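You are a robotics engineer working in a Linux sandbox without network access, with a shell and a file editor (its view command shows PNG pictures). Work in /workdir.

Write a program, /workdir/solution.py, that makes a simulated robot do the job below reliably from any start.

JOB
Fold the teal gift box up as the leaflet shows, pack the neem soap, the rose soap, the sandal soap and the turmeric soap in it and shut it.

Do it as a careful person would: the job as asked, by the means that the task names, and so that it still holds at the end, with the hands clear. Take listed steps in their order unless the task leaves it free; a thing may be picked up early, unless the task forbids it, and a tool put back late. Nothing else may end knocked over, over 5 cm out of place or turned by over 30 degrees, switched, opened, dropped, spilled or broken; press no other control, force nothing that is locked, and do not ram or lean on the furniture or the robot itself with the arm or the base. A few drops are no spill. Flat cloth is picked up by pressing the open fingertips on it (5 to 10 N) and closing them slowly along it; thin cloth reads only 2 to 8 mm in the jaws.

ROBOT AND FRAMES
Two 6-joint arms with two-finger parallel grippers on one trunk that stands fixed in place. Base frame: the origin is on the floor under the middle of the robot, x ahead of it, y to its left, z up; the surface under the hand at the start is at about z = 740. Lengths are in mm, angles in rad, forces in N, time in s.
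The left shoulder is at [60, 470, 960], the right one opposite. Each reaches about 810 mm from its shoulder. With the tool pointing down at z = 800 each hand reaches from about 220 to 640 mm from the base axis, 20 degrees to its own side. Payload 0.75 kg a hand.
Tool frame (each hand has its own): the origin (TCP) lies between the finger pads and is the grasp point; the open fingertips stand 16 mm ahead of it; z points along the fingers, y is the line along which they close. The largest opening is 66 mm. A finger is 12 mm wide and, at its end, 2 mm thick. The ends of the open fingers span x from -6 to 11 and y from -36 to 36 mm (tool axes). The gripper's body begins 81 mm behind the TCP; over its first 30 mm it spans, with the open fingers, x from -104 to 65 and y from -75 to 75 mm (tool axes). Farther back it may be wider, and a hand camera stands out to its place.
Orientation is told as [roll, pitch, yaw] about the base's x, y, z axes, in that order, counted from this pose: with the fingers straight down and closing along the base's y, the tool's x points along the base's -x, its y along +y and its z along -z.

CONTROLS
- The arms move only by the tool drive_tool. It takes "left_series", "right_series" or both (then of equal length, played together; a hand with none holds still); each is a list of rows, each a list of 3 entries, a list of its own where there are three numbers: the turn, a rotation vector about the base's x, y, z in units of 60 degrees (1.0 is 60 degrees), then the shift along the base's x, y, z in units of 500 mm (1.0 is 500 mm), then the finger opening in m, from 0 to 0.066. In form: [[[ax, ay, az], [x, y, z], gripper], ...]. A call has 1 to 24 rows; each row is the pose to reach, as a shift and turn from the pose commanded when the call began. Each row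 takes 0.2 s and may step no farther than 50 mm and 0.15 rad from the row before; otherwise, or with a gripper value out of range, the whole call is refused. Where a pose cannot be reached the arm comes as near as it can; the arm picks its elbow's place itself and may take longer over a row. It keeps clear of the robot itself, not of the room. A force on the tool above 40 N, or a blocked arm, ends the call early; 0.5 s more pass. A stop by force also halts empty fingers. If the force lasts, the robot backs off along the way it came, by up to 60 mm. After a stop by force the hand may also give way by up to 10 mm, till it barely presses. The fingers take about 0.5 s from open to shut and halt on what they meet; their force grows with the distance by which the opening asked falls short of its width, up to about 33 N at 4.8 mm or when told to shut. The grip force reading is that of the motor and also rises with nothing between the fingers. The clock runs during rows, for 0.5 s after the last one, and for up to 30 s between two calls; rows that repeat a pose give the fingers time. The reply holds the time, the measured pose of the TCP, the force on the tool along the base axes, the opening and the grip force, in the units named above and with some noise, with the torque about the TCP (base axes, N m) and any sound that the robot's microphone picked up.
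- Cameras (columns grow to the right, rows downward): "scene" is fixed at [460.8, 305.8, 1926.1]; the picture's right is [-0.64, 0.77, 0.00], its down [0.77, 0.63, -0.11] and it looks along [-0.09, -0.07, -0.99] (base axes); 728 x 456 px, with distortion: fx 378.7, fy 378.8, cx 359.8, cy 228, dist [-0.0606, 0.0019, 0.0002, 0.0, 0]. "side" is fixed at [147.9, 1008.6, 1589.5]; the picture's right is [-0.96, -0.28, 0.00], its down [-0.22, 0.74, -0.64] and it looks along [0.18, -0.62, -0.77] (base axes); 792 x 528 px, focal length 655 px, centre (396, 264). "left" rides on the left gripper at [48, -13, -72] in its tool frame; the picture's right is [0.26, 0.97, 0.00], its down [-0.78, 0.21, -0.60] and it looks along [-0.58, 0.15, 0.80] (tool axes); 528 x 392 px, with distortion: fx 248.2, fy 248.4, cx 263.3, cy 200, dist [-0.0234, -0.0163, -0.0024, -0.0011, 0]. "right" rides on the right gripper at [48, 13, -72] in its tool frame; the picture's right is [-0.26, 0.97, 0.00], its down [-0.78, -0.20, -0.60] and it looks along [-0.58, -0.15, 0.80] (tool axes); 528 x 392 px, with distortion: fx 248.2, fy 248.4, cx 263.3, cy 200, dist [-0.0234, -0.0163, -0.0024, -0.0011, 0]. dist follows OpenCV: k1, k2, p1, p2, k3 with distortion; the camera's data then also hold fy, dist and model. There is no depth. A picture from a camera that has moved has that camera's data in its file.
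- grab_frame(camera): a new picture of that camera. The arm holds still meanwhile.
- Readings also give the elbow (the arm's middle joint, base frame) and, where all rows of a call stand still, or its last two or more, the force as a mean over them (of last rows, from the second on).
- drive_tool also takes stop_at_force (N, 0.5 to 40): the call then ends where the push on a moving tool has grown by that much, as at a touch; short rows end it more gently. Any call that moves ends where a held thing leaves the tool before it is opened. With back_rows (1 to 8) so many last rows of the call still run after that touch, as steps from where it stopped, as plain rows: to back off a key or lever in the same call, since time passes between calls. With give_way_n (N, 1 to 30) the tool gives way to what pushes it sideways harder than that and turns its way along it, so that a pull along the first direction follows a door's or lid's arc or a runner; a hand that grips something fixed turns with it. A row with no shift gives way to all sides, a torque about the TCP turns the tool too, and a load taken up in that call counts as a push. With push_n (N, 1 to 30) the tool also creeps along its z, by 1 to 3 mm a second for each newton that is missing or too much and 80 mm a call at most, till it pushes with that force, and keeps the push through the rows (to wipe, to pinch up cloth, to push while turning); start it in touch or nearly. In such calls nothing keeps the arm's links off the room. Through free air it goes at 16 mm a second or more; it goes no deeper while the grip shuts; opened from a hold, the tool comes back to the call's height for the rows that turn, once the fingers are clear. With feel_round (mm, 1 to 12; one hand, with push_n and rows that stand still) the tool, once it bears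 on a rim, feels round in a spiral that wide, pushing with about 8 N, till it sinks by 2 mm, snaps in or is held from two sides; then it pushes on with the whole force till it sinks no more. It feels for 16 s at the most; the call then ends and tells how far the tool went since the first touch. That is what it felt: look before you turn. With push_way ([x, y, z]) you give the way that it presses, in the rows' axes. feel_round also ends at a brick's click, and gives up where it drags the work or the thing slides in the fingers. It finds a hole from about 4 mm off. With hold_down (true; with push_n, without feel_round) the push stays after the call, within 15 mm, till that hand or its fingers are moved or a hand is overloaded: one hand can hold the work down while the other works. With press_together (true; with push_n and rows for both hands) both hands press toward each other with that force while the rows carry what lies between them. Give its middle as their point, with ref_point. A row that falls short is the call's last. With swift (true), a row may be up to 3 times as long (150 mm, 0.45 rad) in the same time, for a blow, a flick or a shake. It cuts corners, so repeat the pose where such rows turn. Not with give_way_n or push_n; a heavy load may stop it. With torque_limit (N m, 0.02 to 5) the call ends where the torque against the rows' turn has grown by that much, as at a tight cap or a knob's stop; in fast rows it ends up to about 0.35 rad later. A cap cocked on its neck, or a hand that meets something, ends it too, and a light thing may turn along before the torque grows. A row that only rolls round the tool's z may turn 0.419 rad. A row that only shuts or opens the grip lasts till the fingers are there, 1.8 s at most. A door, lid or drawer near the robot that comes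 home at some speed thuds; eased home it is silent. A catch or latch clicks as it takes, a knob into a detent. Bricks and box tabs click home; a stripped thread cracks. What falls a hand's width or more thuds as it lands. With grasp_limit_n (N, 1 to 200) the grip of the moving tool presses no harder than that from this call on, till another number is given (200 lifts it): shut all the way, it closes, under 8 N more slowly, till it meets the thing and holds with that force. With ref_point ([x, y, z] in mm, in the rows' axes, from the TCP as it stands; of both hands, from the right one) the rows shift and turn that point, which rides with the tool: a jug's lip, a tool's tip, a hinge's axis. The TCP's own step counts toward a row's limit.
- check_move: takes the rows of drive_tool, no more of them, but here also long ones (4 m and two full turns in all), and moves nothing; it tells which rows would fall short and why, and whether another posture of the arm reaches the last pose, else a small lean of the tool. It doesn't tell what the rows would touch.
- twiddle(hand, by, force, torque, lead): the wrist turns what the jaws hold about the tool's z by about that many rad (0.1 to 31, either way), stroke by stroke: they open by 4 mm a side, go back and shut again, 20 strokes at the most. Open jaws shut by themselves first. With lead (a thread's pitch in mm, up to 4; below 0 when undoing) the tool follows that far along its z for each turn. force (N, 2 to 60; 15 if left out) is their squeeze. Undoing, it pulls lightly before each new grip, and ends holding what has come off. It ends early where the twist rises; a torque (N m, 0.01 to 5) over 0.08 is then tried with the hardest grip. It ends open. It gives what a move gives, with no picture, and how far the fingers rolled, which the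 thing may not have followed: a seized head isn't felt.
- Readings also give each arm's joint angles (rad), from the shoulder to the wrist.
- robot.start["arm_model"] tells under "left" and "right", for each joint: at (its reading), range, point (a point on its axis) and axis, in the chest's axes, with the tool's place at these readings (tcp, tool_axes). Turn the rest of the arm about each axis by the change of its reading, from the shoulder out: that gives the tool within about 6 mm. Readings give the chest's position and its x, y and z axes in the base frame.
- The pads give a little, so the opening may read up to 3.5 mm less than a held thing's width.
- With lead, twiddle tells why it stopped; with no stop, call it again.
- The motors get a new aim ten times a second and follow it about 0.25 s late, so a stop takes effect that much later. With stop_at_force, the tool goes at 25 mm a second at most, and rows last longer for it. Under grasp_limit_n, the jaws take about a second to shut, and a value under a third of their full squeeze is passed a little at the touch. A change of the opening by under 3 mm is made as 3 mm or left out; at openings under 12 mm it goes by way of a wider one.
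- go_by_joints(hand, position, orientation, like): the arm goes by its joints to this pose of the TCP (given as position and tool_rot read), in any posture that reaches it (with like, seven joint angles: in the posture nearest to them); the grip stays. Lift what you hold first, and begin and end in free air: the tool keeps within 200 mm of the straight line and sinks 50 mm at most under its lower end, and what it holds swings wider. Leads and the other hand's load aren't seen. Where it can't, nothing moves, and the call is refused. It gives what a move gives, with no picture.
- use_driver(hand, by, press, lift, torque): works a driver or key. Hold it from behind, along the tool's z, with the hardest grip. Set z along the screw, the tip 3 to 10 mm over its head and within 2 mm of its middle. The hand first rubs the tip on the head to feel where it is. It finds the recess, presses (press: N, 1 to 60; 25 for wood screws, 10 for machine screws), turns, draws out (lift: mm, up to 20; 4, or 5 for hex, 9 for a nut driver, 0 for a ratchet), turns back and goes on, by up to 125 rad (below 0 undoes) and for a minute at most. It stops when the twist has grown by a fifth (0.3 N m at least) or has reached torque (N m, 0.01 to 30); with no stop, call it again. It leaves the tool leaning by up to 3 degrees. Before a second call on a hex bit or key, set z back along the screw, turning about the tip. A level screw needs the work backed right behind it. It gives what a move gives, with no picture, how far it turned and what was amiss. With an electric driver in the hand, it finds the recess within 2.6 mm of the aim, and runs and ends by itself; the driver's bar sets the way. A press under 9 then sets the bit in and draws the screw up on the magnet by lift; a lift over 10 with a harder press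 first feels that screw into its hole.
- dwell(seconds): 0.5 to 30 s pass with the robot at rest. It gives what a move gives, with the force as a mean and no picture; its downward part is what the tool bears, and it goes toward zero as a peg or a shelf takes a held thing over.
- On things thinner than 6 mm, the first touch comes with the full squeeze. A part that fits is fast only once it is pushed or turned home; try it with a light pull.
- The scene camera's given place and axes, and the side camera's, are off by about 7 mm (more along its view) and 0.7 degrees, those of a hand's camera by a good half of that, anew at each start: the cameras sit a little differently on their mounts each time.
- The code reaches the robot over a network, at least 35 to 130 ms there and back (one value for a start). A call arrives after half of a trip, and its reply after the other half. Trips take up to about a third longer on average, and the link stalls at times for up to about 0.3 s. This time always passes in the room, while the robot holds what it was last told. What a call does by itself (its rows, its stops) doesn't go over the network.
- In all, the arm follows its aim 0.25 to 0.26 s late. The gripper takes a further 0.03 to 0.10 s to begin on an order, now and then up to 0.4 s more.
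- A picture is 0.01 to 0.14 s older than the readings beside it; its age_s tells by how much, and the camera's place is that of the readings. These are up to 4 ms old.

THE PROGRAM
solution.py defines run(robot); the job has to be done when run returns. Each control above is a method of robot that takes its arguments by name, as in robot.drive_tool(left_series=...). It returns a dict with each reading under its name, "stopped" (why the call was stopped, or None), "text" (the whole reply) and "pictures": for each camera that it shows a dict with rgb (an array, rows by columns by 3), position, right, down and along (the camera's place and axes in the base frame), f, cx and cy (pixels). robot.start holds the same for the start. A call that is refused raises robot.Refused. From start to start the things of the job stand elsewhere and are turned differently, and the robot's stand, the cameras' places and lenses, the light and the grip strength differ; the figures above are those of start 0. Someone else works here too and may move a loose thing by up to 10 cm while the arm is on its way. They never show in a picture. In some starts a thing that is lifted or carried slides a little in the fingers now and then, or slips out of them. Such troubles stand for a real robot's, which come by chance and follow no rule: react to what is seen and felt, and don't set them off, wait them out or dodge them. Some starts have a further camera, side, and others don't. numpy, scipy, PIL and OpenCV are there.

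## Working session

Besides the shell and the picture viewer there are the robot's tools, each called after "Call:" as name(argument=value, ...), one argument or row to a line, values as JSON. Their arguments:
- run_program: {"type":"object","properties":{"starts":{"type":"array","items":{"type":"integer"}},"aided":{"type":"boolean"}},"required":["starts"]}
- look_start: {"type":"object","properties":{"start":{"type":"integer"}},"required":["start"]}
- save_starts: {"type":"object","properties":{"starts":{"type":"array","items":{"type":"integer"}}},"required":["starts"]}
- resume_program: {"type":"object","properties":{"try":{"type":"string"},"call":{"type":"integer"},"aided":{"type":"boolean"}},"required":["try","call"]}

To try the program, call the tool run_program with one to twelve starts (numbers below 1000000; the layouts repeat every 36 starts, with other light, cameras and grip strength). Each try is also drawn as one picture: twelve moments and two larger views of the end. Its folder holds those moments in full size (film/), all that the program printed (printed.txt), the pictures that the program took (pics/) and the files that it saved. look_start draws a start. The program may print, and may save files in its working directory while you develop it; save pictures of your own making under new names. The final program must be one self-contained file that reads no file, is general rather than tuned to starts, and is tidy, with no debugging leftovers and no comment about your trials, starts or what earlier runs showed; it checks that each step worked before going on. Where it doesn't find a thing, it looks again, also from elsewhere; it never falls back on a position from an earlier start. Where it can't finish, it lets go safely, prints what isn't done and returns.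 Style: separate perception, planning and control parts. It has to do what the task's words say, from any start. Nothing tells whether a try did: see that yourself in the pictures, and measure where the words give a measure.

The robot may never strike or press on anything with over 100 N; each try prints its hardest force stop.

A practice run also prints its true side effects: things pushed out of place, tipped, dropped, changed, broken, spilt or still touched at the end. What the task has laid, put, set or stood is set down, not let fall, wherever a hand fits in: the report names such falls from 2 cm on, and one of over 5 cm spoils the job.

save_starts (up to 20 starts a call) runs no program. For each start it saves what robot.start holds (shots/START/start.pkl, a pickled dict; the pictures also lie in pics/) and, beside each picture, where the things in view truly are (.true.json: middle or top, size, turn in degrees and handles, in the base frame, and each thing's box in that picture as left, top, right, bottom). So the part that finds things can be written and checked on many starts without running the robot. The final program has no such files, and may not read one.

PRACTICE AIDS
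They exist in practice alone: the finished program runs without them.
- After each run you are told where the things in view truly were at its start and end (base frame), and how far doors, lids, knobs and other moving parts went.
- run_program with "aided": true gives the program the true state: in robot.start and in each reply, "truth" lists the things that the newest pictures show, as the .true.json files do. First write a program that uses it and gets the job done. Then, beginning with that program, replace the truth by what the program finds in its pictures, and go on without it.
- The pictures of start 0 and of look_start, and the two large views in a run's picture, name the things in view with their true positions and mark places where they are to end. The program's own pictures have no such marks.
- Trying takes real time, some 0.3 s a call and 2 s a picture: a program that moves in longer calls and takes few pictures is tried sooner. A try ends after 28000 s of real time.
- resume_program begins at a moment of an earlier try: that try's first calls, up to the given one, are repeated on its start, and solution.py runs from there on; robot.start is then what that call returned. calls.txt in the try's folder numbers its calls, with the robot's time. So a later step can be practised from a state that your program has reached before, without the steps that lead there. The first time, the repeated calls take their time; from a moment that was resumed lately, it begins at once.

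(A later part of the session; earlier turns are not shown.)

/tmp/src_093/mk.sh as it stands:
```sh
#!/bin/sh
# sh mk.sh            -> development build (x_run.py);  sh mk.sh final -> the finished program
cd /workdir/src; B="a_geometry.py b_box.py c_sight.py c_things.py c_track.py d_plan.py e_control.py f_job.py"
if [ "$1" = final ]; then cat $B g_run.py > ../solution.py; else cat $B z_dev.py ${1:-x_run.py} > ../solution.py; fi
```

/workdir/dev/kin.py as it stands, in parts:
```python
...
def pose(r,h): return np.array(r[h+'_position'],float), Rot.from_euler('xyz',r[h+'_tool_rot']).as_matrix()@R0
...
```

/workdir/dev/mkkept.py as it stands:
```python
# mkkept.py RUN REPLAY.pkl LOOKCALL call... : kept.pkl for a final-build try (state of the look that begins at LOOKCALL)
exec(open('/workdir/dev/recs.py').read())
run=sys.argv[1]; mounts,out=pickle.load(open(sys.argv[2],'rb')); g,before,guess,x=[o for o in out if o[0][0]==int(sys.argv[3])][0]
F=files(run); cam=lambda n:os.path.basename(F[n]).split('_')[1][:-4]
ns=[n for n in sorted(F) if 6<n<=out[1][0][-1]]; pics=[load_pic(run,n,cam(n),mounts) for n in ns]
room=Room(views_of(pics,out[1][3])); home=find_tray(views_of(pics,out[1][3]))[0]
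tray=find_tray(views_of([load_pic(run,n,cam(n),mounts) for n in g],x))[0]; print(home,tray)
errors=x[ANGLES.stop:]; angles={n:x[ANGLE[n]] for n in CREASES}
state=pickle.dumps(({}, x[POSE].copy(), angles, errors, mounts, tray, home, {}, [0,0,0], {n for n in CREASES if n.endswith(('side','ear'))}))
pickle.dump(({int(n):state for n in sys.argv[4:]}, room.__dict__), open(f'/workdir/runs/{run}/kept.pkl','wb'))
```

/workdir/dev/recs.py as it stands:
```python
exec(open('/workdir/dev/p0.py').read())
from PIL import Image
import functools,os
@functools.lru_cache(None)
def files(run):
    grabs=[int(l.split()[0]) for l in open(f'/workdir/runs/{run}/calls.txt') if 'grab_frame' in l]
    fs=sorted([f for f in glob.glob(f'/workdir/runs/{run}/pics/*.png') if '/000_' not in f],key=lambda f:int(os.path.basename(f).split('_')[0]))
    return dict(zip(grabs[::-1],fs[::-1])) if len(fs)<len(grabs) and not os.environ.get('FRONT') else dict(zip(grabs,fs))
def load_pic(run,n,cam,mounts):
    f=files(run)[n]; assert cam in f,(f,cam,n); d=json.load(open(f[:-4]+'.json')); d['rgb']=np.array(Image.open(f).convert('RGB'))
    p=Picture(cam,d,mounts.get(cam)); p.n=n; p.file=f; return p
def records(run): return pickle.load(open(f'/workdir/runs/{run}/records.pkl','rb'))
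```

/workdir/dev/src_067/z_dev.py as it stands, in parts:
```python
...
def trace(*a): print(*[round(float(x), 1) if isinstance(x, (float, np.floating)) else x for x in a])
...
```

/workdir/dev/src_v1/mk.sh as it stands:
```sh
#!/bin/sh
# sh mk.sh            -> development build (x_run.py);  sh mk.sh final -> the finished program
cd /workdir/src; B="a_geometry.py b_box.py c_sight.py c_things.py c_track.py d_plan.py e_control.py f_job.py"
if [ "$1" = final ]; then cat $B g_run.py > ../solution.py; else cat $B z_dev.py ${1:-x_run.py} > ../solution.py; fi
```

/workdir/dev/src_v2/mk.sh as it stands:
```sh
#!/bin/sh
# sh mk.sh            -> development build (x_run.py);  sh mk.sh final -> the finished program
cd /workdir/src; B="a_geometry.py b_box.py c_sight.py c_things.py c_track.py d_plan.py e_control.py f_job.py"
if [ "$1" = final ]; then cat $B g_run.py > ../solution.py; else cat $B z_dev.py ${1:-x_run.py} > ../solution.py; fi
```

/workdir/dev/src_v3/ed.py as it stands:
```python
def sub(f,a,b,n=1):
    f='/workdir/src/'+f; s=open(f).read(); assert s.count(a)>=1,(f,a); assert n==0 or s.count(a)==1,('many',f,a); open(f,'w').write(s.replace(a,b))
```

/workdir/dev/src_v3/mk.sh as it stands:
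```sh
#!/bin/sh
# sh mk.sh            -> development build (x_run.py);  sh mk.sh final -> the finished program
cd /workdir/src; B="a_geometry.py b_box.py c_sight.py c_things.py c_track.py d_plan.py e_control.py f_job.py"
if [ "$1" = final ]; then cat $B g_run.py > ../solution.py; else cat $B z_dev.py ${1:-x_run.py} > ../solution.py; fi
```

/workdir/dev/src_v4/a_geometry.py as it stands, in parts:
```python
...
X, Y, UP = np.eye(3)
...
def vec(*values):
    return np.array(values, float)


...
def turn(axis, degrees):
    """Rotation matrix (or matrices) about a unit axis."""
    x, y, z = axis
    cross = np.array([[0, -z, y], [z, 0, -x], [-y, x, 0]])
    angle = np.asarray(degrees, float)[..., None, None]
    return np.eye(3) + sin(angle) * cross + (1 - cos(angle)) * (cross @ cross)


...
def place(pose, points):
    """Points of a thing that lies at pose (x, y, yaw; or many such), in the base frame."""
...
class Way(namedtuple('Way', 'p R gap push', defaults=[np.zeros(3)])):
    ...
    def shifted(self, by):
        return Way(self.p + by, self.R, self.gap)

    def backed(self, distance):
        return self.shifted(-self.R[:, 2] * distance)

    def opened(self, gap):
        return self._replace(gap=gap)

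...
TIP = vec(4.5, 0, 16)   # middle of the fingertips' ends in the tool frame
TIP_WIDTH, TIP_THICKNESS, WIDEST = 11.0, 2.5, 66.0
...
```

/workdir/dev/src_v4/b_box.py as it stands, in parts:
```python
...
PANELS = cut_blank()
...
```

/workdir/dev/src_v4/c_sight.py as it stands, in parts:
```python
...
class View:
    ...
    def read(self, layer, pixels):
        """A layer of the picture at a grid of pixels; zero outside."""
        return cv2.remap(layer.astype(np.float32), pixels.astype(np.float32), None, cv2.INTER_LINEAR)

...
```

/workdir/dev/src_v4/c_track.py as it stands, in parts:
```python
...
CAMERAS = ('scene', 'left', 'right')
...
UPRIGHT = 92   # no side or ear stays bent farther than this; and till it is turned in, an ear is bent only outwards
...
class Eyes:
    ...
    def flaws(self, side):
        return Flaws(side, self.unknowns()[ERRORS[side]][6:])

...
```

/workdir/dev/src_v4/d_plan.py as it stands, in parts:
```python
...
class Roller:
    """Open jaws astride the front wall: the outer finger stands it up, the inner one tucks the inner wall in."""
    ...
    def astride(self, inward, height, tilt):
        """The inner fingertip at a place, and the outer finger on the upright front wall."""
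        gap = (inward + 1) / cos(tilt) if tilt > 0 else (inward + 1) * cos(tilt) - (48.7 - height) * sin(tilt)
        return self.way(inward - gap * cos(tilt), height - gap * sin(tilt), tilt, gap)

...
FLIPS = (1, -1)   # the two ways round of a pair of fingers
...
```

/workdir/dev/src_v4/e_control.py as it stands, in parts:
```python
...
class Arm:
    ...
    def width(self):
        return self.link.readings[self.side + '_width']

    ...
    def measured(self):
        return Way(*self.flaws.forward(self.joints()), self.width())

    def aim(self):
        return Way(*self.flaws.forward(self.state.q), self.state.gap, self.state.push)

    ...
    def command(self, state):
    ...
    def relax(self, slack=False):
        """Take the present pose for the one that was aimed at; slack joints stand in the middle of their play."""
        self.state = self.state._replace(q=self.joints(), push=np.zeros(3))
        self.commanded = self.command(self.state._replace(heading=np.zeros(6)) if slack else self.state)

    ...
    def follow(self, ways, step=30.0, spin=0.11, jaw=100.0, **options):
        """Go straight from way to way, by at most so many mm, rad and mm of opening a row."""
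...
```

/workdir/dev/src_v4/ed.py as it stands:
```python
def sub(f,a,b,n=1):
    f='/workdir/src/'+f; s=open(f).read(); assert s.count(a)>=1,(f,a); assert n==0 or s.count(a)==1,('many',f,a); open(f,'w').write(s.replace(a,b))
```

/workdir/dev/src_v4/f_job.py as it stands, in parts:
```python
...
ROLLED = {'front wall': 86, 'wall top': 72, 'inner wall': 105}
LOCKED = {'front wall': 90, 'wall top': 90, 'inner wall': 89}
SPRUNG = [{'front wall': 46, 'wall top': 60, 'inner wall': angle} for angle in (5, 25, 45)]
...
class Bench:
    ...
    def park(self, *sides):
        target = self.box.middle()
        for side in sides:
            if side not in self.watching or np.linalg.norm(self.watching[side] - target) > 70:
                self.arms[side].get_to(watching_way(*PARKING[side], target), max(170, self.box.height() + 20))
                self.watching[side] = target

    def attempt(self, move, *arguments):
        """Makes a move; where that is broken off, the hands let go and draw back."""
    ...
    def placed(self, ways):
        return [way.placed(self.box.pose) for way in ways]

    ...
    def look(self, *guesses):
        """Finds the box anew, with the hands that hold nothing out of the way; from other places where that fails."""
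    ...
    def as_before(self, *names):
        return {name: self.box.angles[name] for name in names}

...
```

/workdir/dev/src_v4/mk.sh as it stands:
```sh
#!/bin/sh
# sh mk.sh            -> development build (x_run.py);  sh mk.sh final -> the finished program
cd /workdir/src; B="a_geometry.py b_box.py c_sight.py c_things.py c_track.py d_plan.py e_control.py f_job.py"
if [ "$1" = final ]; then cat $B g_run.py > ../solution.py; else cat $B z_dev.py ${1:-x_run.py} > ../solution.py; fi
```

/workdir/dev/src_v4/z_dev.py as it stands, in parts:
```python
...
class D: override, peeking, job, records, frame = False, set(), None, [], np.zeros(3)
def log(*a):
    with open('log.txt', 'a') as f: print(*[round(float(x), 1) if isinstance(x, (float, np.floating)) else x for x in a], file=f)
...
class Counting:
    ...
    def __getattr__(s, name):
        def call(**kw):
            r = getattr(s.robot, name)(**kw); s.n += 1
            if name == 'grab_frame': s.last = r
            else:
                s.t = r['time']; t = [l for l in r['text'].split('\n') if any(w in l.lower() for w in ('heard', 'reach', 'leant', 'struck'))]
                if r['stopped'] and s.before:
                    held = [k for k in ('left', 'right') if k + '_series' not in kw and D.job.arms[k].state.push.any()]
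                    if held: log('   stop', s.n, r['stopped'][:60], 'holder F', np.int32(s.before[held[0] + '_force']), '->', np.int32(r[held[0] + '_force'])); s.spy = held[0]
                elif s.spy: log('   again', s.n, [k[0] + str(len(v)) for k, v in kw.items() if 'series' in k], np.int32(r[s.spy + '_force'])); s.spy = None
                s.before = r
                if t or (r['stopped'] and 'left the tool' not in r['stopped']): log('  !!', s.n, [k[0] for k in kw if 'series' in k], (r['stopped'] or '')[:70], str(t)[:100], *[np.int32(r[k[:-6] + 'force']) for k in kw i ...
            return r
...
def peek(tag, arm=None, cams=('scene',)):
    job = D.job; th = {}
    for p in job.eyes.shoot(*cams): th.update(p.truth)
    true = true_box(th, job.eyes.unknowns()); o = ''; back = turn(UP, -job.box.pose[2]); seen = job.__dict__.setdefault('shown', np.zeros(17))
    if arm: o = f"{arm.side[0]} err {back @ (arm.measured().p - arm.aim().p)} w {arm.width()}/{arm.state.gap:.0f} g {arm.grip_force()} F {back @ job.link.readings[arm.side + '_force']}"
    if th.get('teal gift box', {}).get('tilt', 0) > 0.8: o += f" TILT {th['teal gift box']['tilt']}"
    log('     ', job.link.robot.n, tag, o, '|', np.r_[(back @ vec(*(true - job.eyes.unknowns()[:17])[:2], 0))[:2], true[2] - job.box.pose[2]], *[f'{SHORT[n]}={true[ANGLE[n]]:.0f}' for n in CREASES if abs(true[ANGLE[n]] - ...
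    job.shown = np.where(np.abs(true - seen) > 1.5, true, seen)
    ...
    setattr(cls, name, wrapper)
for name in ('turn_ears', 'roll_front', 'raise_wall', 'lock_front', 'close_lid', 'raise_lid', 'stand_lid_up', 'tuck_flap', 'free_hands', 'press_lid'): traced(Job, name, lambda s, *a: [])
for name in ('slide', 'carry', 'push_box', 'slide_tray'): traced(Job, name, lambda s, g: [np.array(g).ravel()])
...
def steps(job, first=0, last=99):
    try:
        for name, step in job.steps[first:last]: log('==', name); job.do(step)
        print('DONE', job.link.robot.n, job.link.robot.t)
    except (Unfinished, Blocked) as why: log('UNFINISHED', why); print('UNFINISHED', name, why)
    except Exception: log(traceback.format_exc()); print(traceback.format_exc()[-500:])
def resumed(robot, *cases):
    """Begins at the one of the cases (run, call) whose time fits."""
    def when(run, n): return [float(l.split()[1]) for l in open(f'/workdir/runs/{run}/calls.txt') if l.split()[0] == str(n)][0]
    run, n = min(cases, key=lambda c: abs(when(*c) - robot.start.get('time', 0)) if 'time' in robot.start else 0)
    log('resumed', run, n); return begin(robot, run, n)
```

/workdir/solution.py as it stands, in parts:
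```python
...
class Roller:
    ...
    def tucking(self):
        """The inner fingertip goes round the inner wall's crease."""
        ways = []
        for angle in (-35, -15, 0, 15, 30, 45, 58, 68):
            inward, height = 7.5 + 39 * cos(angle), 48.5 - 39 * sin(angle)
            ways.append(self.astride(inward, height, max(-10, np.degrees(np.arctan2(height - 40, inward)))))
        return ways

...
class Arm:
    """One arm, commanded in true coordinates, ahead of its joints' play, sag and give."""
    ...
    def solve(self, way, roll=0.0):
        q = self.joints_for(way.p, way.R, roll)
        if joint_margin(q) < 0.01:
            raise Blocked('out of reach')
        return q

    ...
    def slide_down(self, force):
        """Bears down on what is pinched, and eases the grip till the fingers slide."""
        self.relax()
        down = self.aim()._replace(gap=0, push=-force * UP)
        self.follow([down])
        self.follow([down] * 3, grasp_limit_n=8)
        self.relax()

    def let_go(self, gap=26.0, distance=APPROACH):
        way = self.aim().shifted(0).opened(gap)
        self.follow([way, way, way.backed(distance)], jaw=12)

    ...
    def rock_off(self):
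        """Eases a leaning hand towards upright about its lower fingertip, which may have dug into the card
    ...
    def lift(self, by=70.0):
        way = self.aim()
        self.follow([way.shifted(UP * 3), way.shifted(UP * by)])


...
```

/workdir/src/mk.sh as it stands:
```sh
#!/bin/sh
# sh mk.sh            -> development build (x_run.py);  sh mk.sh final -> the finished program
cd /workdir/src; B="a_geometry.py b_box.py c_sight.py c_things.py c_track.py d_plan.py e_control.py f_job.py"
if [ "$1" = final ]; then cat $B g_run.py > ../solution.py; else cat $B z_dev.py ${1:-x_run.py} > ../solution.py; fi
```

```bash
cd /workdir && timeout 500 python3 dev/replay.py 124_start1058 2>&1 | cut -c1-200 | head -24
```

```text
4 True stroke [401.2 204.6  -0.6] {}
19 True stroke [398.8 202.7  -0.3] {}
31 True  [398.7 202.5  -0.3] {}
44 True  [344.2  85.7  -0.2] {}
88 True stroke [346.8  84.   -0.4] {}
102 True stroke [352.5  70.5   1.2] {'ls': 20}
117 True stroke [353.6  68.8   0.8] {'ls': 44}
134 True stroke [355.6  66.1   0.7] {'ls': 86, 'lfe': -4, 'lbe': -4}
146 True  [372.4 -50.1  25.1] {'ls': 85, 'lfe': -4, 'lbe': -4}
162 True stroke [372.4 -46.1  24.7] {'ls': 85, 'lfe': -4, 'lbe': -3, 'rs': 24}
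176 True stroke [374.1 -45.4  24.7] {'ls': 84, 'lfe': -4, 'lbe': -4, 'rs': 47}
193 True stroke [373.9 -43.4  24.6] {'ls': 85, 'lfe': -4, 'lbe': -4, 'rs': 83}
210 True stroke [372.  -43.6  24.4] {'ls': 85, 'lfe': -4, 'lbe': -4, 'rs': 86, 'rfe': -10, 'rbe': -9}
223 True  [349.7  -2.   89.6] {'ls': 86, 'lfe': -4, 'lbe': -4, 'rs': 86, 'rfe': -10, 'rbe': -10}
299 False stroke [349.7  -2.   89.6] {'ls': 86, 'lfe': -4, 'lbe': -4, 'rs': 86, 'rfe': -10, 'rbe': -10}
313 True stroke [337.9 -48.3  95. ] {'fw': 4, 'wt': 3, 'iw': 3, 'ls': 86, 'lfe': -4, 'rs': 88}
325 True  [337.2 -38.   94.7] {'fw': 7, 'wt': 5, 'iw': 5, 'ls': 86, 'rs': 88}
338 True stroke [336.1 -37.5  95.5] {'fw': 10, 'wt': 6, 'iw': 6, 'ls': 86, 'rs': 88}
351 True stroke [335.2 -37.6  95.7] {'fw': 12, 'wt': 7, 'iw': 7, 'ls': 85, 'rs': 88}
366 True stroke [337.  -33.5  95.5] {'fw': 13, 'wt': 8, 'iw': 7, 'ls': 86, 'rs': 89}
422 False stroke [337.  -33.5  95.5] {'fw': 13, 'wt': 8, 'iw': 7, 'ls': 86, 'rs': 89}
434 False stroke [337.  -33.5  95.5] {'fw': 13, 'wt': 8, 'iw': 7, 'ls': 86, 'rs': 89}
446 False stroke [337.  -33.5  95.5] {'fw': 13, 'wt': 8, 'iw': 7, 'ls': 86, 'rs': 89}
458 False stroke [337.  -33.5  95.5] {'fw': 13, 'wt': 8, 'iw': 7, 'ls': 86, 'rs': 89}
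```

```bash
cd /workdir && for f in runs/09[3-9]*/log.txt runs/10*/log.txt; do n=$(grep -c "^  roll_front" $f); [ $n -gt 0 ] && echo -n "$(basename $(dirname $f)):$n "; done; echo; sed -n 1137,1145p dev/final_v4.py; grep -n "roll_front" -A26 src/f_job.py | sed -n 18,60p
```

```text
093_start1:1 093_start11:1 093_start12:1 093_start13:1 093_start15:1 093_start17:1 093_start2:1 093_start4:1 093_start6:1 093_start8:1 096_start14:1 096_start18:1 096_start20:1 096_start21:1 096_start23:2 096_start24:1 096_start25:2 096_start26:1 096_start27:1 096_start3:1 096_start5:1 096_start9:1 103_start28:1 103_start29:1 103_start31:1 103_start32:1 103_start34:1 103_start35:3 103_start43:1 103_start46:1 103_start47:1 103_start54:1 103_start55:1 103_start61:1 105_start120:1 105_start121:1 105_start124:1 105_start125:1 105_start126:1 105_start128:2 106_start122:1 106_start123:1 106_start127:1 106_start129:2 106_start130:1 106_start131:1 106_start132:1 106_start133:1 106_start134:1 106_start135:1 106_start138:1 106_start141:1 108_start134:1 
def front_steps(angles):
    """The options for holding the box down, rolling the front wall, pressing it home and, before all that, raising it."""
    return [holding_options('left', 48, 45, 16),
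            [Option('right', Roller(flip).keys(), Roller(flip)) for flip in FLIPS],
            [Option('right', [seating_way(flip)], None) for flip in FLIPS],
            [Option('right', with_approach(wall_raising_ways(angles, flip)[0][::4]), flip) for flip in FLIPS]]


def back_steps(angles):
383-                self.raise_wall(self.take('right', alone=False), option.choice)
384-        arm, wall = self.take('right', alone=False), self.box.angles['front wall']
385-        self.hover(arm, roller.behind_wall(wall), 100)
386-        arm.reach(roller.behind_wall(wall).placed(self.box.pose))
387-        arm.follow(self.placed(roller.standing(wall)), step=10)
388-        arm.follow(self.placed(roller.tucking()), jaw=3, step=4, spin=0.06, grasp_limit_n=200)
389-        arm.follow(self.placed([roller.astride(24, 3, -10)._replace(push=-6 * UP)]), step=3)
390-        arm.relax()
391-        for pull in (4, 14):   # where the tabs scrape hard on the base, the arm helps the inner finger
392-            if arm.width() > 15:
393-                arm.follow([arm.aim().shifted(turn(UP, self.box.pose[2]) @ X * -pull).opened(0)] * 3)
394-        arm.follow([arm.measured().opened(0)])
395-        arm.slide_down(10)
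396-        arm.let_go(max(30, arm.width() + 14), 80)
397-        self.park('right')
398-        holder.rock_off()
399-        holder.lift()
400-
401-    def raise_wall(self, arm, flip):
402-        up, back = wall_raising_ways(self.box.angles, flip)
403-        self.grip(arm, up[0], 20)
```

```bash
cd /workdir && python3 dev/mkkept.py 124_start1058 /tmp/replay.pkl 223 392 398 400 && cd src && cat > x_jam.py <<'EOF'
def setup(robot):
    job = resumed(robot, ('124_start1058', 392), ('124_start1058', 398), ('124_start1058', 400))
    for k, a in job.arms.items(): a.flaws = job.eyes.flaws(k); a.relax()
    holder, arm = job.arms['left'], job.arms['right']
    holder.state = holder.state._replace(push=-16 * UP); holder.commanded = holder.command(holder.state); holder.has_pressed = True
    job.box.pose = vec(340.5, -37, 96); job.watching = {}
    job.box.angles.update({'left front ear': 88, 'left back ear': 85, 'right front ear': 88, 'right back ear': 84, 'front wall': 22, 'wall top': 58, 'inner wall': 0})
    job.eyes.worked |= {'front wall', 'wall top', 'inner wall'}
    for n in ('left front ear', 'left back ear', 'right front ear', 'right back ear'): job.eyes.limits[n] = UPRIGHT; job.ear_turns[n] = 1
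    roller = max((Roller(f) for f in FLIPS), key=lambda r: np.trace(r.astride(24, 3, -10).placed(job.box.pose).R.T @ arm.measured().R))
    return job, holder, arm, roller
def tips(job, arm, roller, tag):
    m = arm.measured(); back = turn(UP, -job.box.pose[2]); out = []
    for s in (1, -1):
        l = back @ (m.p + m.R @ (TIP + vec(0, s * roller.flip * m.gap / 2, 0)) - place(job.box.pose, PANELS['front wall'].hinge)); out += [l[0], l[2]]
    peek(f'{tag} tips {np.round(out, 1).tolist()}', arm, CAMERAS)
def run(robot):
    job, holder, arm, roller = setup(robot)
    tips(job, arm, roller, 'start')
    inward = turn(UP, job.box.pose[2]) @ X
    arm.state = arm.state._replace(gap=arm.width())
    way = arm.aim().shifted(inward * ((WIDEST - arm.width()) / 2 - 5)).opened(WIDEST)
    arm.follow([way, way], jaw=8); tips(job, arm, roller, 'open')
    arm.follow([way.backed(15)]); tips(job, arm, roller, 'up15')
    arm.follow([way.backed(30)]); tips(job, arm, roller, 'up30')
    print(open('log.txt').read())
EOF
sh mk.sh x_jam.py
```

```text
[410.  -98.    9.1] [ 608.  -258.     5.2]
```

Call:
resume_program(
  try="124_start1058",
  call=398,
  aided=true,
)

```text
start 1058: the program ran to its end; ended at 827 s after 15 calls; force stops 0; side effects: soap dish was pushed out of place; gift box is still touched; gift box front is still touched; picture: runs/130_start1058/film.png
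truly, at the start (base frame, mm): teal gift box middle [406.0, 202.0, 741.0], turned -90.0 degrees; neem soap middle [447.0, -41.0, 754.0], turned -78.0 degrees; teal gift box inside top [407.0, 202.0, 743.0], turned -90.0 degrees; rose soap middle [364.0, -55.0, 754.0], turned -83.0 degrees; sandal soap middle [464.0, -143.0, 754.0], turned -85.0 degrees; turmeric soap middle [381.0, -157.0, 754.0], turned -79.0 degrees; guest soap tray middle [414.0, -99.0, 747.0], turned -171.0 degrees; teal gift box front wall middle [315.0, 202.0, 741.0], turned to -0.0 degrees (shut 90.0, open 0.0); teal gift box wall top middle [288.0, 203.0, 741.0], turned to -0.0 degrees (shut 90.0, open 0.0); teal gift box inner wall middle [261.0, 203.0, 741.0], turned to -0.0 degrees (shut 90.0, open 0.0); teal gift box right front ear middle [313.0, 77.0, 741.0], turned to -0.0 degrees (shut 90.0, open 0.0); teal gift box right side middle [405.0, 76.0, 741.0], turned to 0.0 degrees (shut 90.0, open 0.0); teal gift box left front ear middle [314.0, 328.0, 741.0], turned to -0.0 degrees (shut 90.0, open 0.0); teal gift box back wall middle [497.0, 201.0, 741.0], turned to -0.0 degrees (shut 90.0, open 0.0); teal gift box left side middle [406.0, 328.0, 741.0], turned to 0.0 degrees (shut 90.0, open 0.0); teal gift box right back ear middle [495.0, 76.0, 741.0], turned to 0.0 degrees (shut 90.0, open 0.0)
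truly, at the end (base frame, mm): teal gift box middle [339.0, -41.0, 741.0], turned 5.0 degrees; neem soap middle [645.0, -199.0, 754.0], turned -78.0 degrees; teal gift box inside top [339.0, -39.0, 743.0], turned 5.0 degrees; rose soap middle [563.0, -212.0, 754.0], turned -83.0 degrees; sandal soap middle [662.0, -301.0, 754.0], turned -85.0 degrees; turmeric soap middle [579.0, -315.0, 754.0], turned -79.0 degrees; teal gift box inner wall middle [343.0, -89.0, 788.0], turned to 65.2 degrees (shut 90.0, open 0.0); teal gift box front wall middle [345.0, -111.0, 765.0], turned to 79.2 degrees (shut 90.0, open 0.0); teal gift box back wall middle [330.0, 50.0, 742.0], turned to 0.0 degrees (shut 90.0, open 0.0); teal gift box wall top middle [345.0, -114.0, 791.0], turned to 51.1 degrees (shut 90.0, open 0.0); teal gift box right back ear middle [408.0, 32.0, 767.0], turned to 83.8 degrees (shut 90.0, open 0.0); teal gift box left front ear middle [271.0, -111.0, 767.0], turned to 88.3 degrees (shut 90.0, open 0.0); teal gift box right front ear middle [418.0, -98.0, 767.0], turned to 88.5 degrees (shut 90.0, open 0.0); teal gift box left back ear middle [257.0, 18.0, 767.0], turned to 84.8 degrees (shut 90.0, open 0.0); teal gift box left side middle [236.0, -50.0, 766.0], turned to 86.3 degrees (shut 90.0, open 0.0); teal gift box right side middle [441.0, -31.0, 766.0], turned to 87.5 degrees (shut 90.0, open 0.0)
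truly, parts that move: teal gift box front wall turns from 90 (shut) to 0 (open) degrees: -0 at the start, -0 to 90.5 on the way, 79.2 at the end; teal gift box wall top turns from 90 (shut) to 0 (open) degrees: -0 at the start, -0 to 72 on the way, 51.1 at the end; teal gift box inner wall turns from 90 (shut) to 0 (open) degrees: -0 at the start, -0 to 127.1 on the way, 65.2 at the end; teal gift box right front ear turns from 90 (shut) to 0 (open) degrees: -0 at the start, -0 to 90 on the way, 88.5 at the end; teal gift box right side turns from 90 (shut) to 0 (open) degrees: 0 at the start, 0 to 89.2 on the way, 87.5 at the end; teal gift box left front ear turns from 90 (shut) to 0 (open) degrees: -0 at the start, -0 to 90 on the way, 88.3 at the end; teal gift box back wall turns from 90 (shut) to 0 (open) degrees: -0 at the start, -0 to 0.1 on the way, 0 at the end; teal gift box left side turns from 90 (shut) to 0 (open) degrees: 0 at the start, 0 to 87.1 on the way, 86.3 at the end
resumed 124_start1058 398
      401 start tips [-5.4, 4.4, 19.0, 1.0] r err [0. 0. 0.] w 24.6/25 g 29.1 F [ 8. -6. -1.] | [-4.  2. -1.] fw=90 wt=27 iw=127 ls=87 lfe=90 lbe=85 rs=88 rfe=90 rbe=84
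      405 open tips [-17.9, 10.7, 46.5, 0.7] r err [-8. -3.  3.] w 65.1/66 g 0.0 F [-21.  12.  13.] | [-4.  2. -1.] fw=75 wt=51 iw=65 lfe=88 rfe=88
      409 up15 tips [-16.0, 14.4, 49.1, 3.8] r err [-8.  2. -9.] w 66.0/66 g 0.4 F [ 2. -5. -9.] | [-4.  2. -1.] fw=78
      413 up30 tips [-14.1, 26.7, 51.0, 15.9] r err [ -8.   4. -11.] w 66.0/66 g 0.6 F [ -2.   0. -10.] | [-4.  2. -1.]
```

```bash
cd /workdir/src && python3 - <<'EOF'
from ed import sub
sub('f_job.py', '''        arm.relax()
        for pull in (4, 14):   # where the tabs scrape hard on the base, the arm helps the inner finger
            if arm.width() > 15:
                arm.follow([arm.aim().shifted(turn(UP, self.box.pose[2]) @ X * -pull).opened(0)] * 3)
        arm.follow([arm.measured().opened(0)])
        arm.slide_down(10)
        arm.let_go(max(30, arm.width() + 14), 80)
        self.park('right')
        holder.rock_off()
        holder.lift()
''', '''        self.squeeze_front(arm)
        self.park('right')
        holder.rock_off()
        holder.lift()

    def squeeze_front(self, arm):
        """Pinches the inner wall against the front wall at their foot, and lets go."""
        inward = turn(UP, self.box.pose[2]) @ X
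        arm.relax()
        for pull in (4, 14):   # where the tabs scrape hard on the base, the arm helps the inner finger
            if arm.width() > 15:
                arm.follow([arm.aim().shifted(inward * -pull).opened(0)] * 3)
        arm.follow([arm.measured().opened(0)])
        if arm.width() < 21:
            arm.slide_down(10)
            arm.let_go(max(30, arm.width() + 14), 80)
        else:   # the inner wall's edge is wedged on the finger, which would lift the box by it
            arm.state = arm.state._replace(gap=arm.width())
            arm.follow([arm.aim().shifted(inward * 15).opened(WIDEST)], jaw=8)
            arm.let_go(WIDEST, 80)
''')
s = open('x_jam.py').read()
s = s[:s.index('def run(robot)')] + '''def run(robot):
    job, holder, arm, roller = setup(robot)
    def rest():
        inward = turn(UP, job.box.pose[2]) @ X
        if job.link.robot.n == 392:
            arm.state = arm.state._replace(q=arm.solve(roller.tucking()[-1].placed(job.box.pose), arm.state.q[5]), gap=roller.tucking()[-1].gap); arm.commanded = arm.command(arm.state)
            arm.follow(job.placed([roller.astride(24, 3, -10)._replace(push=-6 * UP)]), step=3); tips(job, arm, roller, 'pressed')
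        job.squeeze_front(arm); tips(job, arm, roller, 'let go')
        job.park('right'); holder.rock_off(); holder.lift()
    D.peeking = {'squeeze_front', 'roll_front'}
    log('attempt', job.attempt(rest))
    job.look(ROLLED, *SPRUNG, job.as_before(*LOCKED))
    steps(job, 3, 4)
    print(open('log.txt').read())
'''
open('x_jam.py', 'w').write(s)
sub('z_dev.py', "for name in ('turn_ears', 'roll_front',", "for name in ('turn_ears', 'roll_front', 'squeeze_front',")
EOF
sh mk.sh x_jam.py && python3 -m py_compile ../solution.py
```

```text
(no output)
```

Call:
resume_program(
  try="124_start1058",
  call=398,
  aided=true,
)

```text
start 1058: the program ran to its end; ended at 1193 s after 256 calls; force stops 1, the hardest at 40 N; side effects: soap dish was pushed out of place; picture: runs/131_start1058/film.png
truly, at the start (base frame, mm): teal gift box middle [406.0, 202.0, 741.0], turned -90.0 degrees; neem soap middle [447.0, -41.0, 754.0], turned -78.0 degrees; teal gift box inside top [407.0, 202.0, 743.0], turned -90.0 degrees; rose soap middle [364.0, -55.0, 754.0], turned -83.0 degrees; sandal soap middle [464.0, -143.0, 754.0], turned -85.0 degrees; turmeric soap middle [381.0, -157.0, 754.0], turned -79.0 degrees; guest soap tray middle [414.0, -99.0, 747.0], turned -171.0 degrees; teal gift box front wall middle [315.0, 202.0, 741.0], turned to -0.0 degrees (shut 90.0, open 0.0); teal gift box wall top middle [288.0, 203.0, 741.0], turned to -0.0 degrees (shut 90.0, open 0.0); teal gift box inner wall middle [261.0, 203.0, 741.0], turned to -0.0 degrees (shut 90.0, open 0.0); teal gift box right front ear middle [313.0, 77.0, 741.0], turned to -0.0 degrees (shut 90.0, open 0.0); teal gift box right side middle [405.0, 76.0, 741.0],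 turned to 0.0 degrees (shut 90.0, open 0.0); teal gift box left front ear middle [314.0, 328.0, 741.0], turned to -0.0 degrees (shut 90.0, open 0.0); teal gift box back wall middle [497.0, 201.0, 741.0], turned to -0.0 degrees (shut 90.0, open 0.0); teal gift box left side middle [406.0, 328.0, 741.0], turned to 0.0 degrees (shut 90.0, open 0.0); teal gift box right back ear middle [495.0, 76.0, 741.0], turned to 0.0 degrees (shut 90.0, open 0.0)
truly, at the end (base frame, mm): teal gift box middle [339.0, -41.0, 742.0], turned 8.0 degrees; neem soap middle [645.0, -199.0, 754.0], turned -78.0 degrees; teal gift box inside top [339.0, -40.0, 743.0], turned 8.0 degrees; rose soap middle [563.0, -212.0, 754.0], turned -83.0 degrees; sandal soap middle [662.0, -301.0, 754.0], turned -85.0 degrees; turmeric soap middle [579.0, -315.0, 754.0], turned -79.0 degrees; guest soap tray middle [612.0, -257.0, 747.0], turned -171.0 degrees; teal gift box wall top middle [348.0, -104.0, 790.0], turned to 86.4 degrees (shut 90.0, open 0.0); teal gift box front wall middle [348.0, -108.0, 766.0], turned to 89.4 degrees (shut 90.0, open 0.0); teal gift box inner wall middle [347.0, -101.0, 766.0], turned to 92.7 degrees (shut 90.0, open 0.0); teal gift box lid flap middle [305.0, 214.0, 742.0], turned to 0.0 degrees (shut 90.0, open 0.0); teal gift box left front ear middle [276.0, -114.0, 766.0], turned to 89.6 degrees (shut 90.0, open 0.0); teal gift box right side middle [440.0, -28.0, 766.0], turned to 89.0 degrees (shut 90.0, open 0.0); teal gift box lid middle [316.0, 133.0, 742.0], turned to 0.1 degrees (shut 90.0, open 0.0); teal gift box left lid wing middle [201.0, 121.0, 742.0], turned to 0.0 degrees (shut 90.0, open 0.0)
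truly, parts that move: teal gift box front wall turns from 90 (shut) to 0 (open) degrees: -0 at the start, -0 to 90.6 on the way, 89.4 at the end; teal gift box wall top turns from 90 (shut) to 0 (open) degrees: -0 at the start, -0 to 86.4 on the way, 86.4 at the end; teal gift box inner wall turns from 90 (shut) to 0 (open) degrees: -0 at the start, -0 to 127.2 on the way, 92.7 at the end; teal gift box right front ear turns from 90 (shut) to 0 (open) degrees: -0 at the start, -0 to 92.6 on the way, 90.5 at the end; teal gift box right side turns from 90 (shut) to 0 (open) degrees: 0 at the start, 0 to 89 on the way, 89 at the end; teal gift box left front ear turns from 90 (shut) to 0 (open) degrees: -0 at the start, -0 to 92.6 on the way, 89.6 at the end; teal gift box back wall turns from 90 (shut) to 0 (open) degrees: -0 at the start, -0.1 to 0.3 on the way, -0.1 at the end; teal gift box left side turns from 90 (shut) to 0 (open) degrees: 0 at the start, 0 to 89 on the way, 89 at the end
  0. ] 315/1  fw=84(90) wt=70(71) iw=96(108) 2.6s
  lock_front
   pinch 8.8 9.2
      544 slid r err [0. 0. 0.] w 8.8/0 g 9.6 F [ 6. -6. 15.] | [-3. -5.  1.] wt=75 iw=106
  !! 545 ['r']  ["right hand out of reach, approached as far as the arm can: row 1 (row 1: the arm can't take that p [-5 -5  0]
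   blocked in lock_front out of reach
  free_hands
550 t1024 look [334 -35  96] e [-5.1  1.5 -0. ] 354/3  fw=84(90) wt=88(75) iw=89(104) 2.2s
  lock_front
   pinch 8.8 8.4
      558 slid r err [0. 0. 0.] w 8.8/0 g 8.5 F [ 5. -5. 13.] | [-4. -5.  0.] wt=77 iw=103
  !! 559 ['r']  ["right hand out of reach, approached as far as the arm can: row 1 (row 1: the arm can't take that p [0 0 1]
   blocked in lock_front out of reach
  free_hands
564 t1052 look [334 -39  96] e [-4.8  1.4 -0. ] 379/2  fw=84(90) wt=76(77) iw=86(102) 1.6s
  lock_front
   pinch 8.8 9.1
      572 slid r err [0. 0. 0.] w 8.4/0 g 22.7 F [ 11. -12.  17.] | [-2. -5.  0.]
  !! 573 ['r']  ["right hand out of reach, approached as far as the arm can: row 1 (row 1: the arm can't take that p [0 0 0]
   blocked in lock_front out of reach
  free_hands
578 t1080 look [333 -40  96] e [-5.   1.8  0.1] 359/2  fw=84(90) wt=70(77) iw=88(102) 1.6s
  roll_front
   touch left -0.7 err [2.1, 0.1, 0.5]
      592 L1892 r err [-2.  0. -7.] w 66.0/66 g 0.0 F [  6. -12. -10.] | [-3. -6. -0.]
      597 L1893 r err [ 1. -2.  1.] w 29.5/29 g 0.0 F [ 3. -3.  4.] | [-3. -6. -0.]
      601 L1894 r err [-1.  1. -2.] w 31.9/33 g 0.1 F [-1.  0. 13.] | [-3. -6. -0.]
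  squeeze_front
      605 L1906 r err [-2. -1. -1.] w 11.0/0 g 32.3 F [  9. -11.   0.] | [-2. -7.  1.]
      609 L1907 r err [ 0. -0.  0.] w 10.8/0 g 32.8 F [ 6. -7.  2.] | [-2. -7.  1.]
      612 slid r err [0. 0. 0.] w 11.2/0 g 8.4 F [-1. -2.  7.] | [-2. -7.  1.]
621 t1132 look [334 -40  97] e [-5.4  1.3 -0.1] 298/2  fw=87(90) wt=61(76) iw=103(103) 2.0s
  lock_front
   pinch 8.4 20.7
      629 slid r err [0. 0. 0.] w 8.4/0 g 20.8 F [-4.  5. 18.] | [-1. -5.  0.]
  !! 630 ['r']  ["right hand out of reach, approached as far as the arm can: row 1 (row 1: the arm can't take that p [1 1 2]
   blocked in lock_front out of reach
  free_hands
635 t1155 look [334 -39  97] e [-5.   1.2  0. ] 395/1  fw=84(90) wt=83(76) iw=88(103) 1.9s
  lock_front
   pinch 8.8 9.1
      643 slid r err [0. 0. 0.] w 8.8/0 g 8.4 F [-1.  1. 14.] | [-1. -5.  1.]
  !! 648 ['r']  ['heard: click, click'] [ 5  6 26]
654 t1193 look [333 -40  97] e [-5.   0.9  0.2] 362/1  fw=84(89) wt=75(86) iw=83(93) 1.6s
```

```bash
cd /workdir; cut -c1-230 runs/131_start1058/log.txt | head -70
```

```text
resumed 124_start1058 398
  squeeze_front
      402 L1906 r err [ 4.  0. -0.] w 24.2/0 g 26.8 F [ 24. -17.  -7.] | [-4.  3. -1.] fw=90 wt=27 iw=127 ls=87 lfe=90 lbe=85 rs=88 rbe=84
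      406 L1906 r err [14.  7. -0.] w 21.1/0 g 32.8 F [ 22.  -6. -10.] | [-7.  8. -1.] wt=33
      410 L1907 r err [ 0. -0. -0.] w 21.1/0 g 32.8 F [-3.  2. -1.] | [-7.  8. -1.]
      414 L1913 r err [-9. -3.  3.] w 65.6/66 g 0.0 F [-20.  10.  14.] | [-6.  8. -1.] fw=70 wt=50 iw=67 lfe=91 rfe=88
      418 let go tips [-11.9, 78.3, 53.6, 69.8] r err [-5.  4. -8.] w 66.0/66 g 0.1 F [-1. -0. -9.] | [-5.  7. -1.] fw=52 lfe=86 rfe=85
attempt True
425 t844 look [332 -39  94] e [-5.8  1.3  0.1] 327/1  fw=48(52) wt=51(50) iw=67(66) 3.7s
== locking the front wall
  roll_front
   touch left -0.7 err [-0.3, -1.1, 0.5]
      439 L1892 r err [-5. -1. -6.] w 66.0/66 g 0.0 F [  6. -11.  -8.] | [-2. -6. -0.] fw=86 wt=48 iw=65 lfe=89 rs=86 rfe=89
      444 L1893 r err [ 0. -2.  2.] w 29.0/29 g 0.3 F [ 7. -4.  5.] | [-2. -6. -0.] fw=88 wt=67 iw=91
      448 L1894 r err [-3. -0. -2.] w 31.7/33 g 0.1 F [ 1. -0. 12.] | [-2. -6. -0.] iw=93
  squeeze_front
      452 L1906 r err [-0. -1. -0.] w 10.6/0 g 33.0 F [ 12. -11.  -1.] | [-2. -7.  0.] fw=90 wt=69 iw=111 rs=88
      456 L1907 r err [ 0. -0.  0.] w 10.6/0 g 32.3 F [ 8. -7. -1.] | [-2. -7.  0.]
      459 slid r err [0. 0. 0.] w 10.8/0 g 8.4 F [ 11. -10.   6.] | [-2. -7.  0.]
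468 t899 look [332 -38  95] e [-5.3  1.4  0.1] 369/1  fw=52(53) wt=40(50) iw=79(68) 3.3s
  roll_front
   touch left -0.5 err [2.3, -1.6, 0.5]
      482 L1892 r err [-4. -2. -6.] w 66.0/66 g 0.4 F [  5. -11.  -9.] | [-3. -7. -0.] wt=49 iw=66 lfe=93 rfe=92
   stop 483 stopped in row 3 (left hand): the force on the tool passed i holder F [-6  5 23] -> [-2  3 -1]
  !! 483 ['r'] stopped in row 3 (left hand): the force on the tool passed its limit a [] [-1 -1  1]
   again 484 ['l3'] [-2  3 18]
   blocked in roll_front stopped in row 3 (left hand): the force on the too
  free_hands
493 t942 look [333 -33  95] e [-5.7  1.2 -0.2] 388/2  fw=46(52) wt=43(49) iw=76(64) 3.1s
  roll_front
   touch left -0.8 err [-0.3, -0.7, 0.5]
      507 L1892 r err [-4.  1. -6.] w 66.0/66 g 0.1 F [  6. -10. -10.] | [-3. -6.  0.] wt=48 iw=64 rs=86
      512 L1893 r err [-1. -1.  1.] w 27.5/29 g 1.0 F [ 6. -5.  3.] | [-3. -6.  0.] wt=67 iw=91 lfe=90 rs=88 rfe=90
      516 L1894 r err [-4.  1. -2.] w 33.0/33 g 0.0 F [-8.  7. 13.] | [-3. -6.  0.] fw=88
  squeeze_front
      520 L1906 r err [-0. -1. -1.] w 11.0/0 g 33.6 F [ 8. -9.  2.] | [-2. -8.  1.] fw=90 iw=111
      524 L1907 r err [ 0. -0.  0.] w 10.8/0 g 33.0 F [-17.  13.  10.] | [-2. -8.  1.] wt=69
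      527 slid r err [0. 0. 0.] w 11.7/0 g 9.4 F [-6.  3. 22.] | [-2. -8.  1.]
536 t997 look [335 -34  96] e [-5.6  1.6  0. ] 315/1  fw=84(90) wt=70(71) iw=96(108) 2.6s
  lock_front
   pinch 8.8 9.2
      544 slid r err [0. 0. 0.] w 8.8/0 g 9.6 F [ 6. -6. 15.] | [-3. -5.  1.] wt=75 iw=106
  !! 545 ['r']  ["right hand out of reach, approached as far as the arm can: row 1 (row 1: the arm can't take that p [-5 -5  0]
   blocked in lock_front out of reach
  free_hands
550 t1024 look [334 -35  96] e [-5.1  1.5 -0. ] 354/3  fw=84(90) wt=88(75) iw=89(104) 2.2s
  lock_front
   pinch 8.8 8.4
      558 slid r err [0. 0. 0.] w 8.8/0 g 8.5 F [ 5. -5. 13.] | [-4. -5.  0.] wt=77 iw=103
  !! 559 ['r']  ["right hand out of reach, approached as far as the arm can: row 1 (row 1: the arm can't take that p [0 0 1]
   blocked in lock_front out of reach
  free_hands
564 t1052 look [334 -39  96] e [-4.8  1.4 -0. ] 379/2  fw=84(90) wt=76(77) iw=86(102) 1.6s
  lock_front
   pinch 8.8 9.1
      572 slid r err [0. 0. 0.] w 8.4/0 g 22.7 F [ 11. -12.  17.] | [-2. -5.  0.]
  !! 573 ['r']  ["right hand out of reach, approached as far as the arm can: row 1 (row 1: the arm can't take that p [0 0 0]
   blocked in lock_front out of reach
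  free_hands
578 t1080 look [333 -40  96] e [-5.   1.8  0.1] 359/2  fw=84(90) wt=70(77) iw=88(102) 1.6s
  roll_front
   touch left -0.7 err [2.1, 0.1, 0.5]
      592 L1892 r err [-2.  0. -7.] w 66.0/66 g 0.0 F [  6. -12. -10.] | [-3. -6. -0.]
      597 L1893 r err [ 1. -2.  1.] w 29.5/29 g 0.0 F [ 3. -3.  4.] | [-3. -6. -0.]
      601 L1894 r err [-1.  1. -2.] w 31.9/33 g 0.1 F [-1.  0. 13.] | [-3. -6. -0.]
  squeeze_front
      605 L1906 r err [-2. -1. -1.] w 11.0/0 g 32.3 F [  9. -11.   0.] | [-2. -7.  1.]
      609 L1907 r err [ 0. -0.  0.] w 10.8/0 g 32.8 F [ 6. -7.  2.] | [-2. -7.  1.]
      612 slid r err [0. 0. 0.] w 11.2/0 g 8.4 F [-1. -2.  7.] | [-2. -7.  1.]
621 t1132 look [334 -40  97] e [-5.4  1.3 -0.1] 298/2  fw=87(90) wt=61(76) iw=103(103) 2.0s
```

```bash
cd /workdir && grep -c "out of reach" runs/*/log.txt | grep -v ':0' | tr '\n' ' '; echo; grep -h -B3 "out of reach, appr" runs/09[3-9]*/log.txt runs/1[01]*/log.txt | cut -c1-170 | head -60
```

```text
runs/072_start10/log.txt:1 runs/085_start14/log.txt:2 runs/089_start10/log.txt:4 runs/089_start7/log.txt:11 runs/093_start17/log.txt:2 runs/096_start25/log.txt:8 runs/103_start32/log.txt:2 runs/105_start120/log.txt:2 runs/105_start125/log.txt:2 runs/106_start134/log.txt:1 runs/131_start1058/log.txt:8 
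387 t819 look [341 -54  96] e [-2.3  1.2 -0.2] 437/1  fw=84(90) wt=69(80) iw=86(99) rfe=82(90) 3.2s
  lock_front
   pinch 8.6 20.9
  !! 395 ['r']  ["right hand out of reach, approached as far as the arm can: row 1 (row 1: the arm can't take that p [1 1 0]
--
466 t994 look [341 -40  97] e [-1.6  0.7 -0.2] 342/3  fw=85(90) wt=67(80) iw=97(98) ls=90 rs=90(90) rfe=83(90) 3.5s
  lock_front
   pinch 8.8 9.8
  !! 474 ['r']  ["right hand out of reach, approached as far as the arm can: row 1 (row 1: the arm can't take that p [1 3 0]
--
  !! 402 ['r']  ['heard: click, click'] [-1  0  5]
   pinch 8.7 9.6
      405 slid r err [0. 0. 0.] w 9.0/0 g 9.5 F [ 3. -3. 16.] | [-1. -0.  0.] wt=81 iw=99 ls=89
  !! 406 ['r']  ["right hand out of reach, approached as far as the arm can: row 1 (row 1: the arm can't take that p [-4 -6  0]
--
  lock_front
   pinch 8.8 8.8
      395 slid r err [0. 0. 0.] w 8.8/0 g 9.5 F [ 7. -9. 14.] | [-1. -2. -0.] wt=82 iw=99 ls=90
  !! 396 ['r']  ["right hand out of reach, approached as far as the arm can: row 1 (row 1: the arm can't take that p [5 7 2]
```

```bash
cd /workdir/src && python3 - <<'EOF'
from ed import sub
sub('f_job.py', '''        if arm.width() < 21:
            arm.slide_down(10)
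            arm.let_go(max(30, arm.width() + 14), 80)
        else:   # the inner wall's edge is wedged on the finger, which would lift the box by it
            arm.state = arm.state._replace(gap=arm.width())
            arm.follow([arm.aim().shifted(inward * 15).opened(WIDEST)], jaw=8)
            arm.let_go(WIDEST, 80)
''', '''        arm.slide_down(10)
        if arm.width() > 16:   # the inner wall's edge is wedged on the finger, which would lift the box by it
            arm.state = arm.state._replace(gap=arm.width())
            arm.follow([arm.aim().shifted(inward * 15).opened(WIDEST)], jaw=8)
        arm.let_go(max(30, arm.state.gap), 80)
''')
sub('z_dev.py', "                s.before = r\n", "                if 'out of reach' in r['text']: log('   REACH', [l for l in r['text'].split('\\n') if 'reach' in l], *[(v[:3], r[k[:-6] + 'joint angles'], r[k[:-6] + 'position']) for k, v in kw.items() if 'series' in k])\n                s.before = r\n")
s = open('x_jam.py').read()
s = s.replace("        job.squeeze_front(arm);", "        if job.link.robot.n == 398: arm.relax(); Arm.width, plain = (lambda s: 0), Arm.width; follow = arm.follow\n        if job.link.robot.n == 398:\n            def once(*a, **k): Arm.width = plain; del arm.follow; return arm.follow(*a, **k)\n            arm.follow = once\n        job.squeeze_front(arm);")
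s = s.replace("D.peeking = {'squeeze_front', 'roll_front'}", "D.peeking = {'squeeze_front'}").replace("    steps(job, 3, 4)\n", "    D.peeking = set(); steps(job, 3, 4)\n")
open('x_jam.py', 'w').write(s)
EOF
sh mk.sh x_jam.py && python3 -m py_compile ../solution.py
```

```text
(no output)
```

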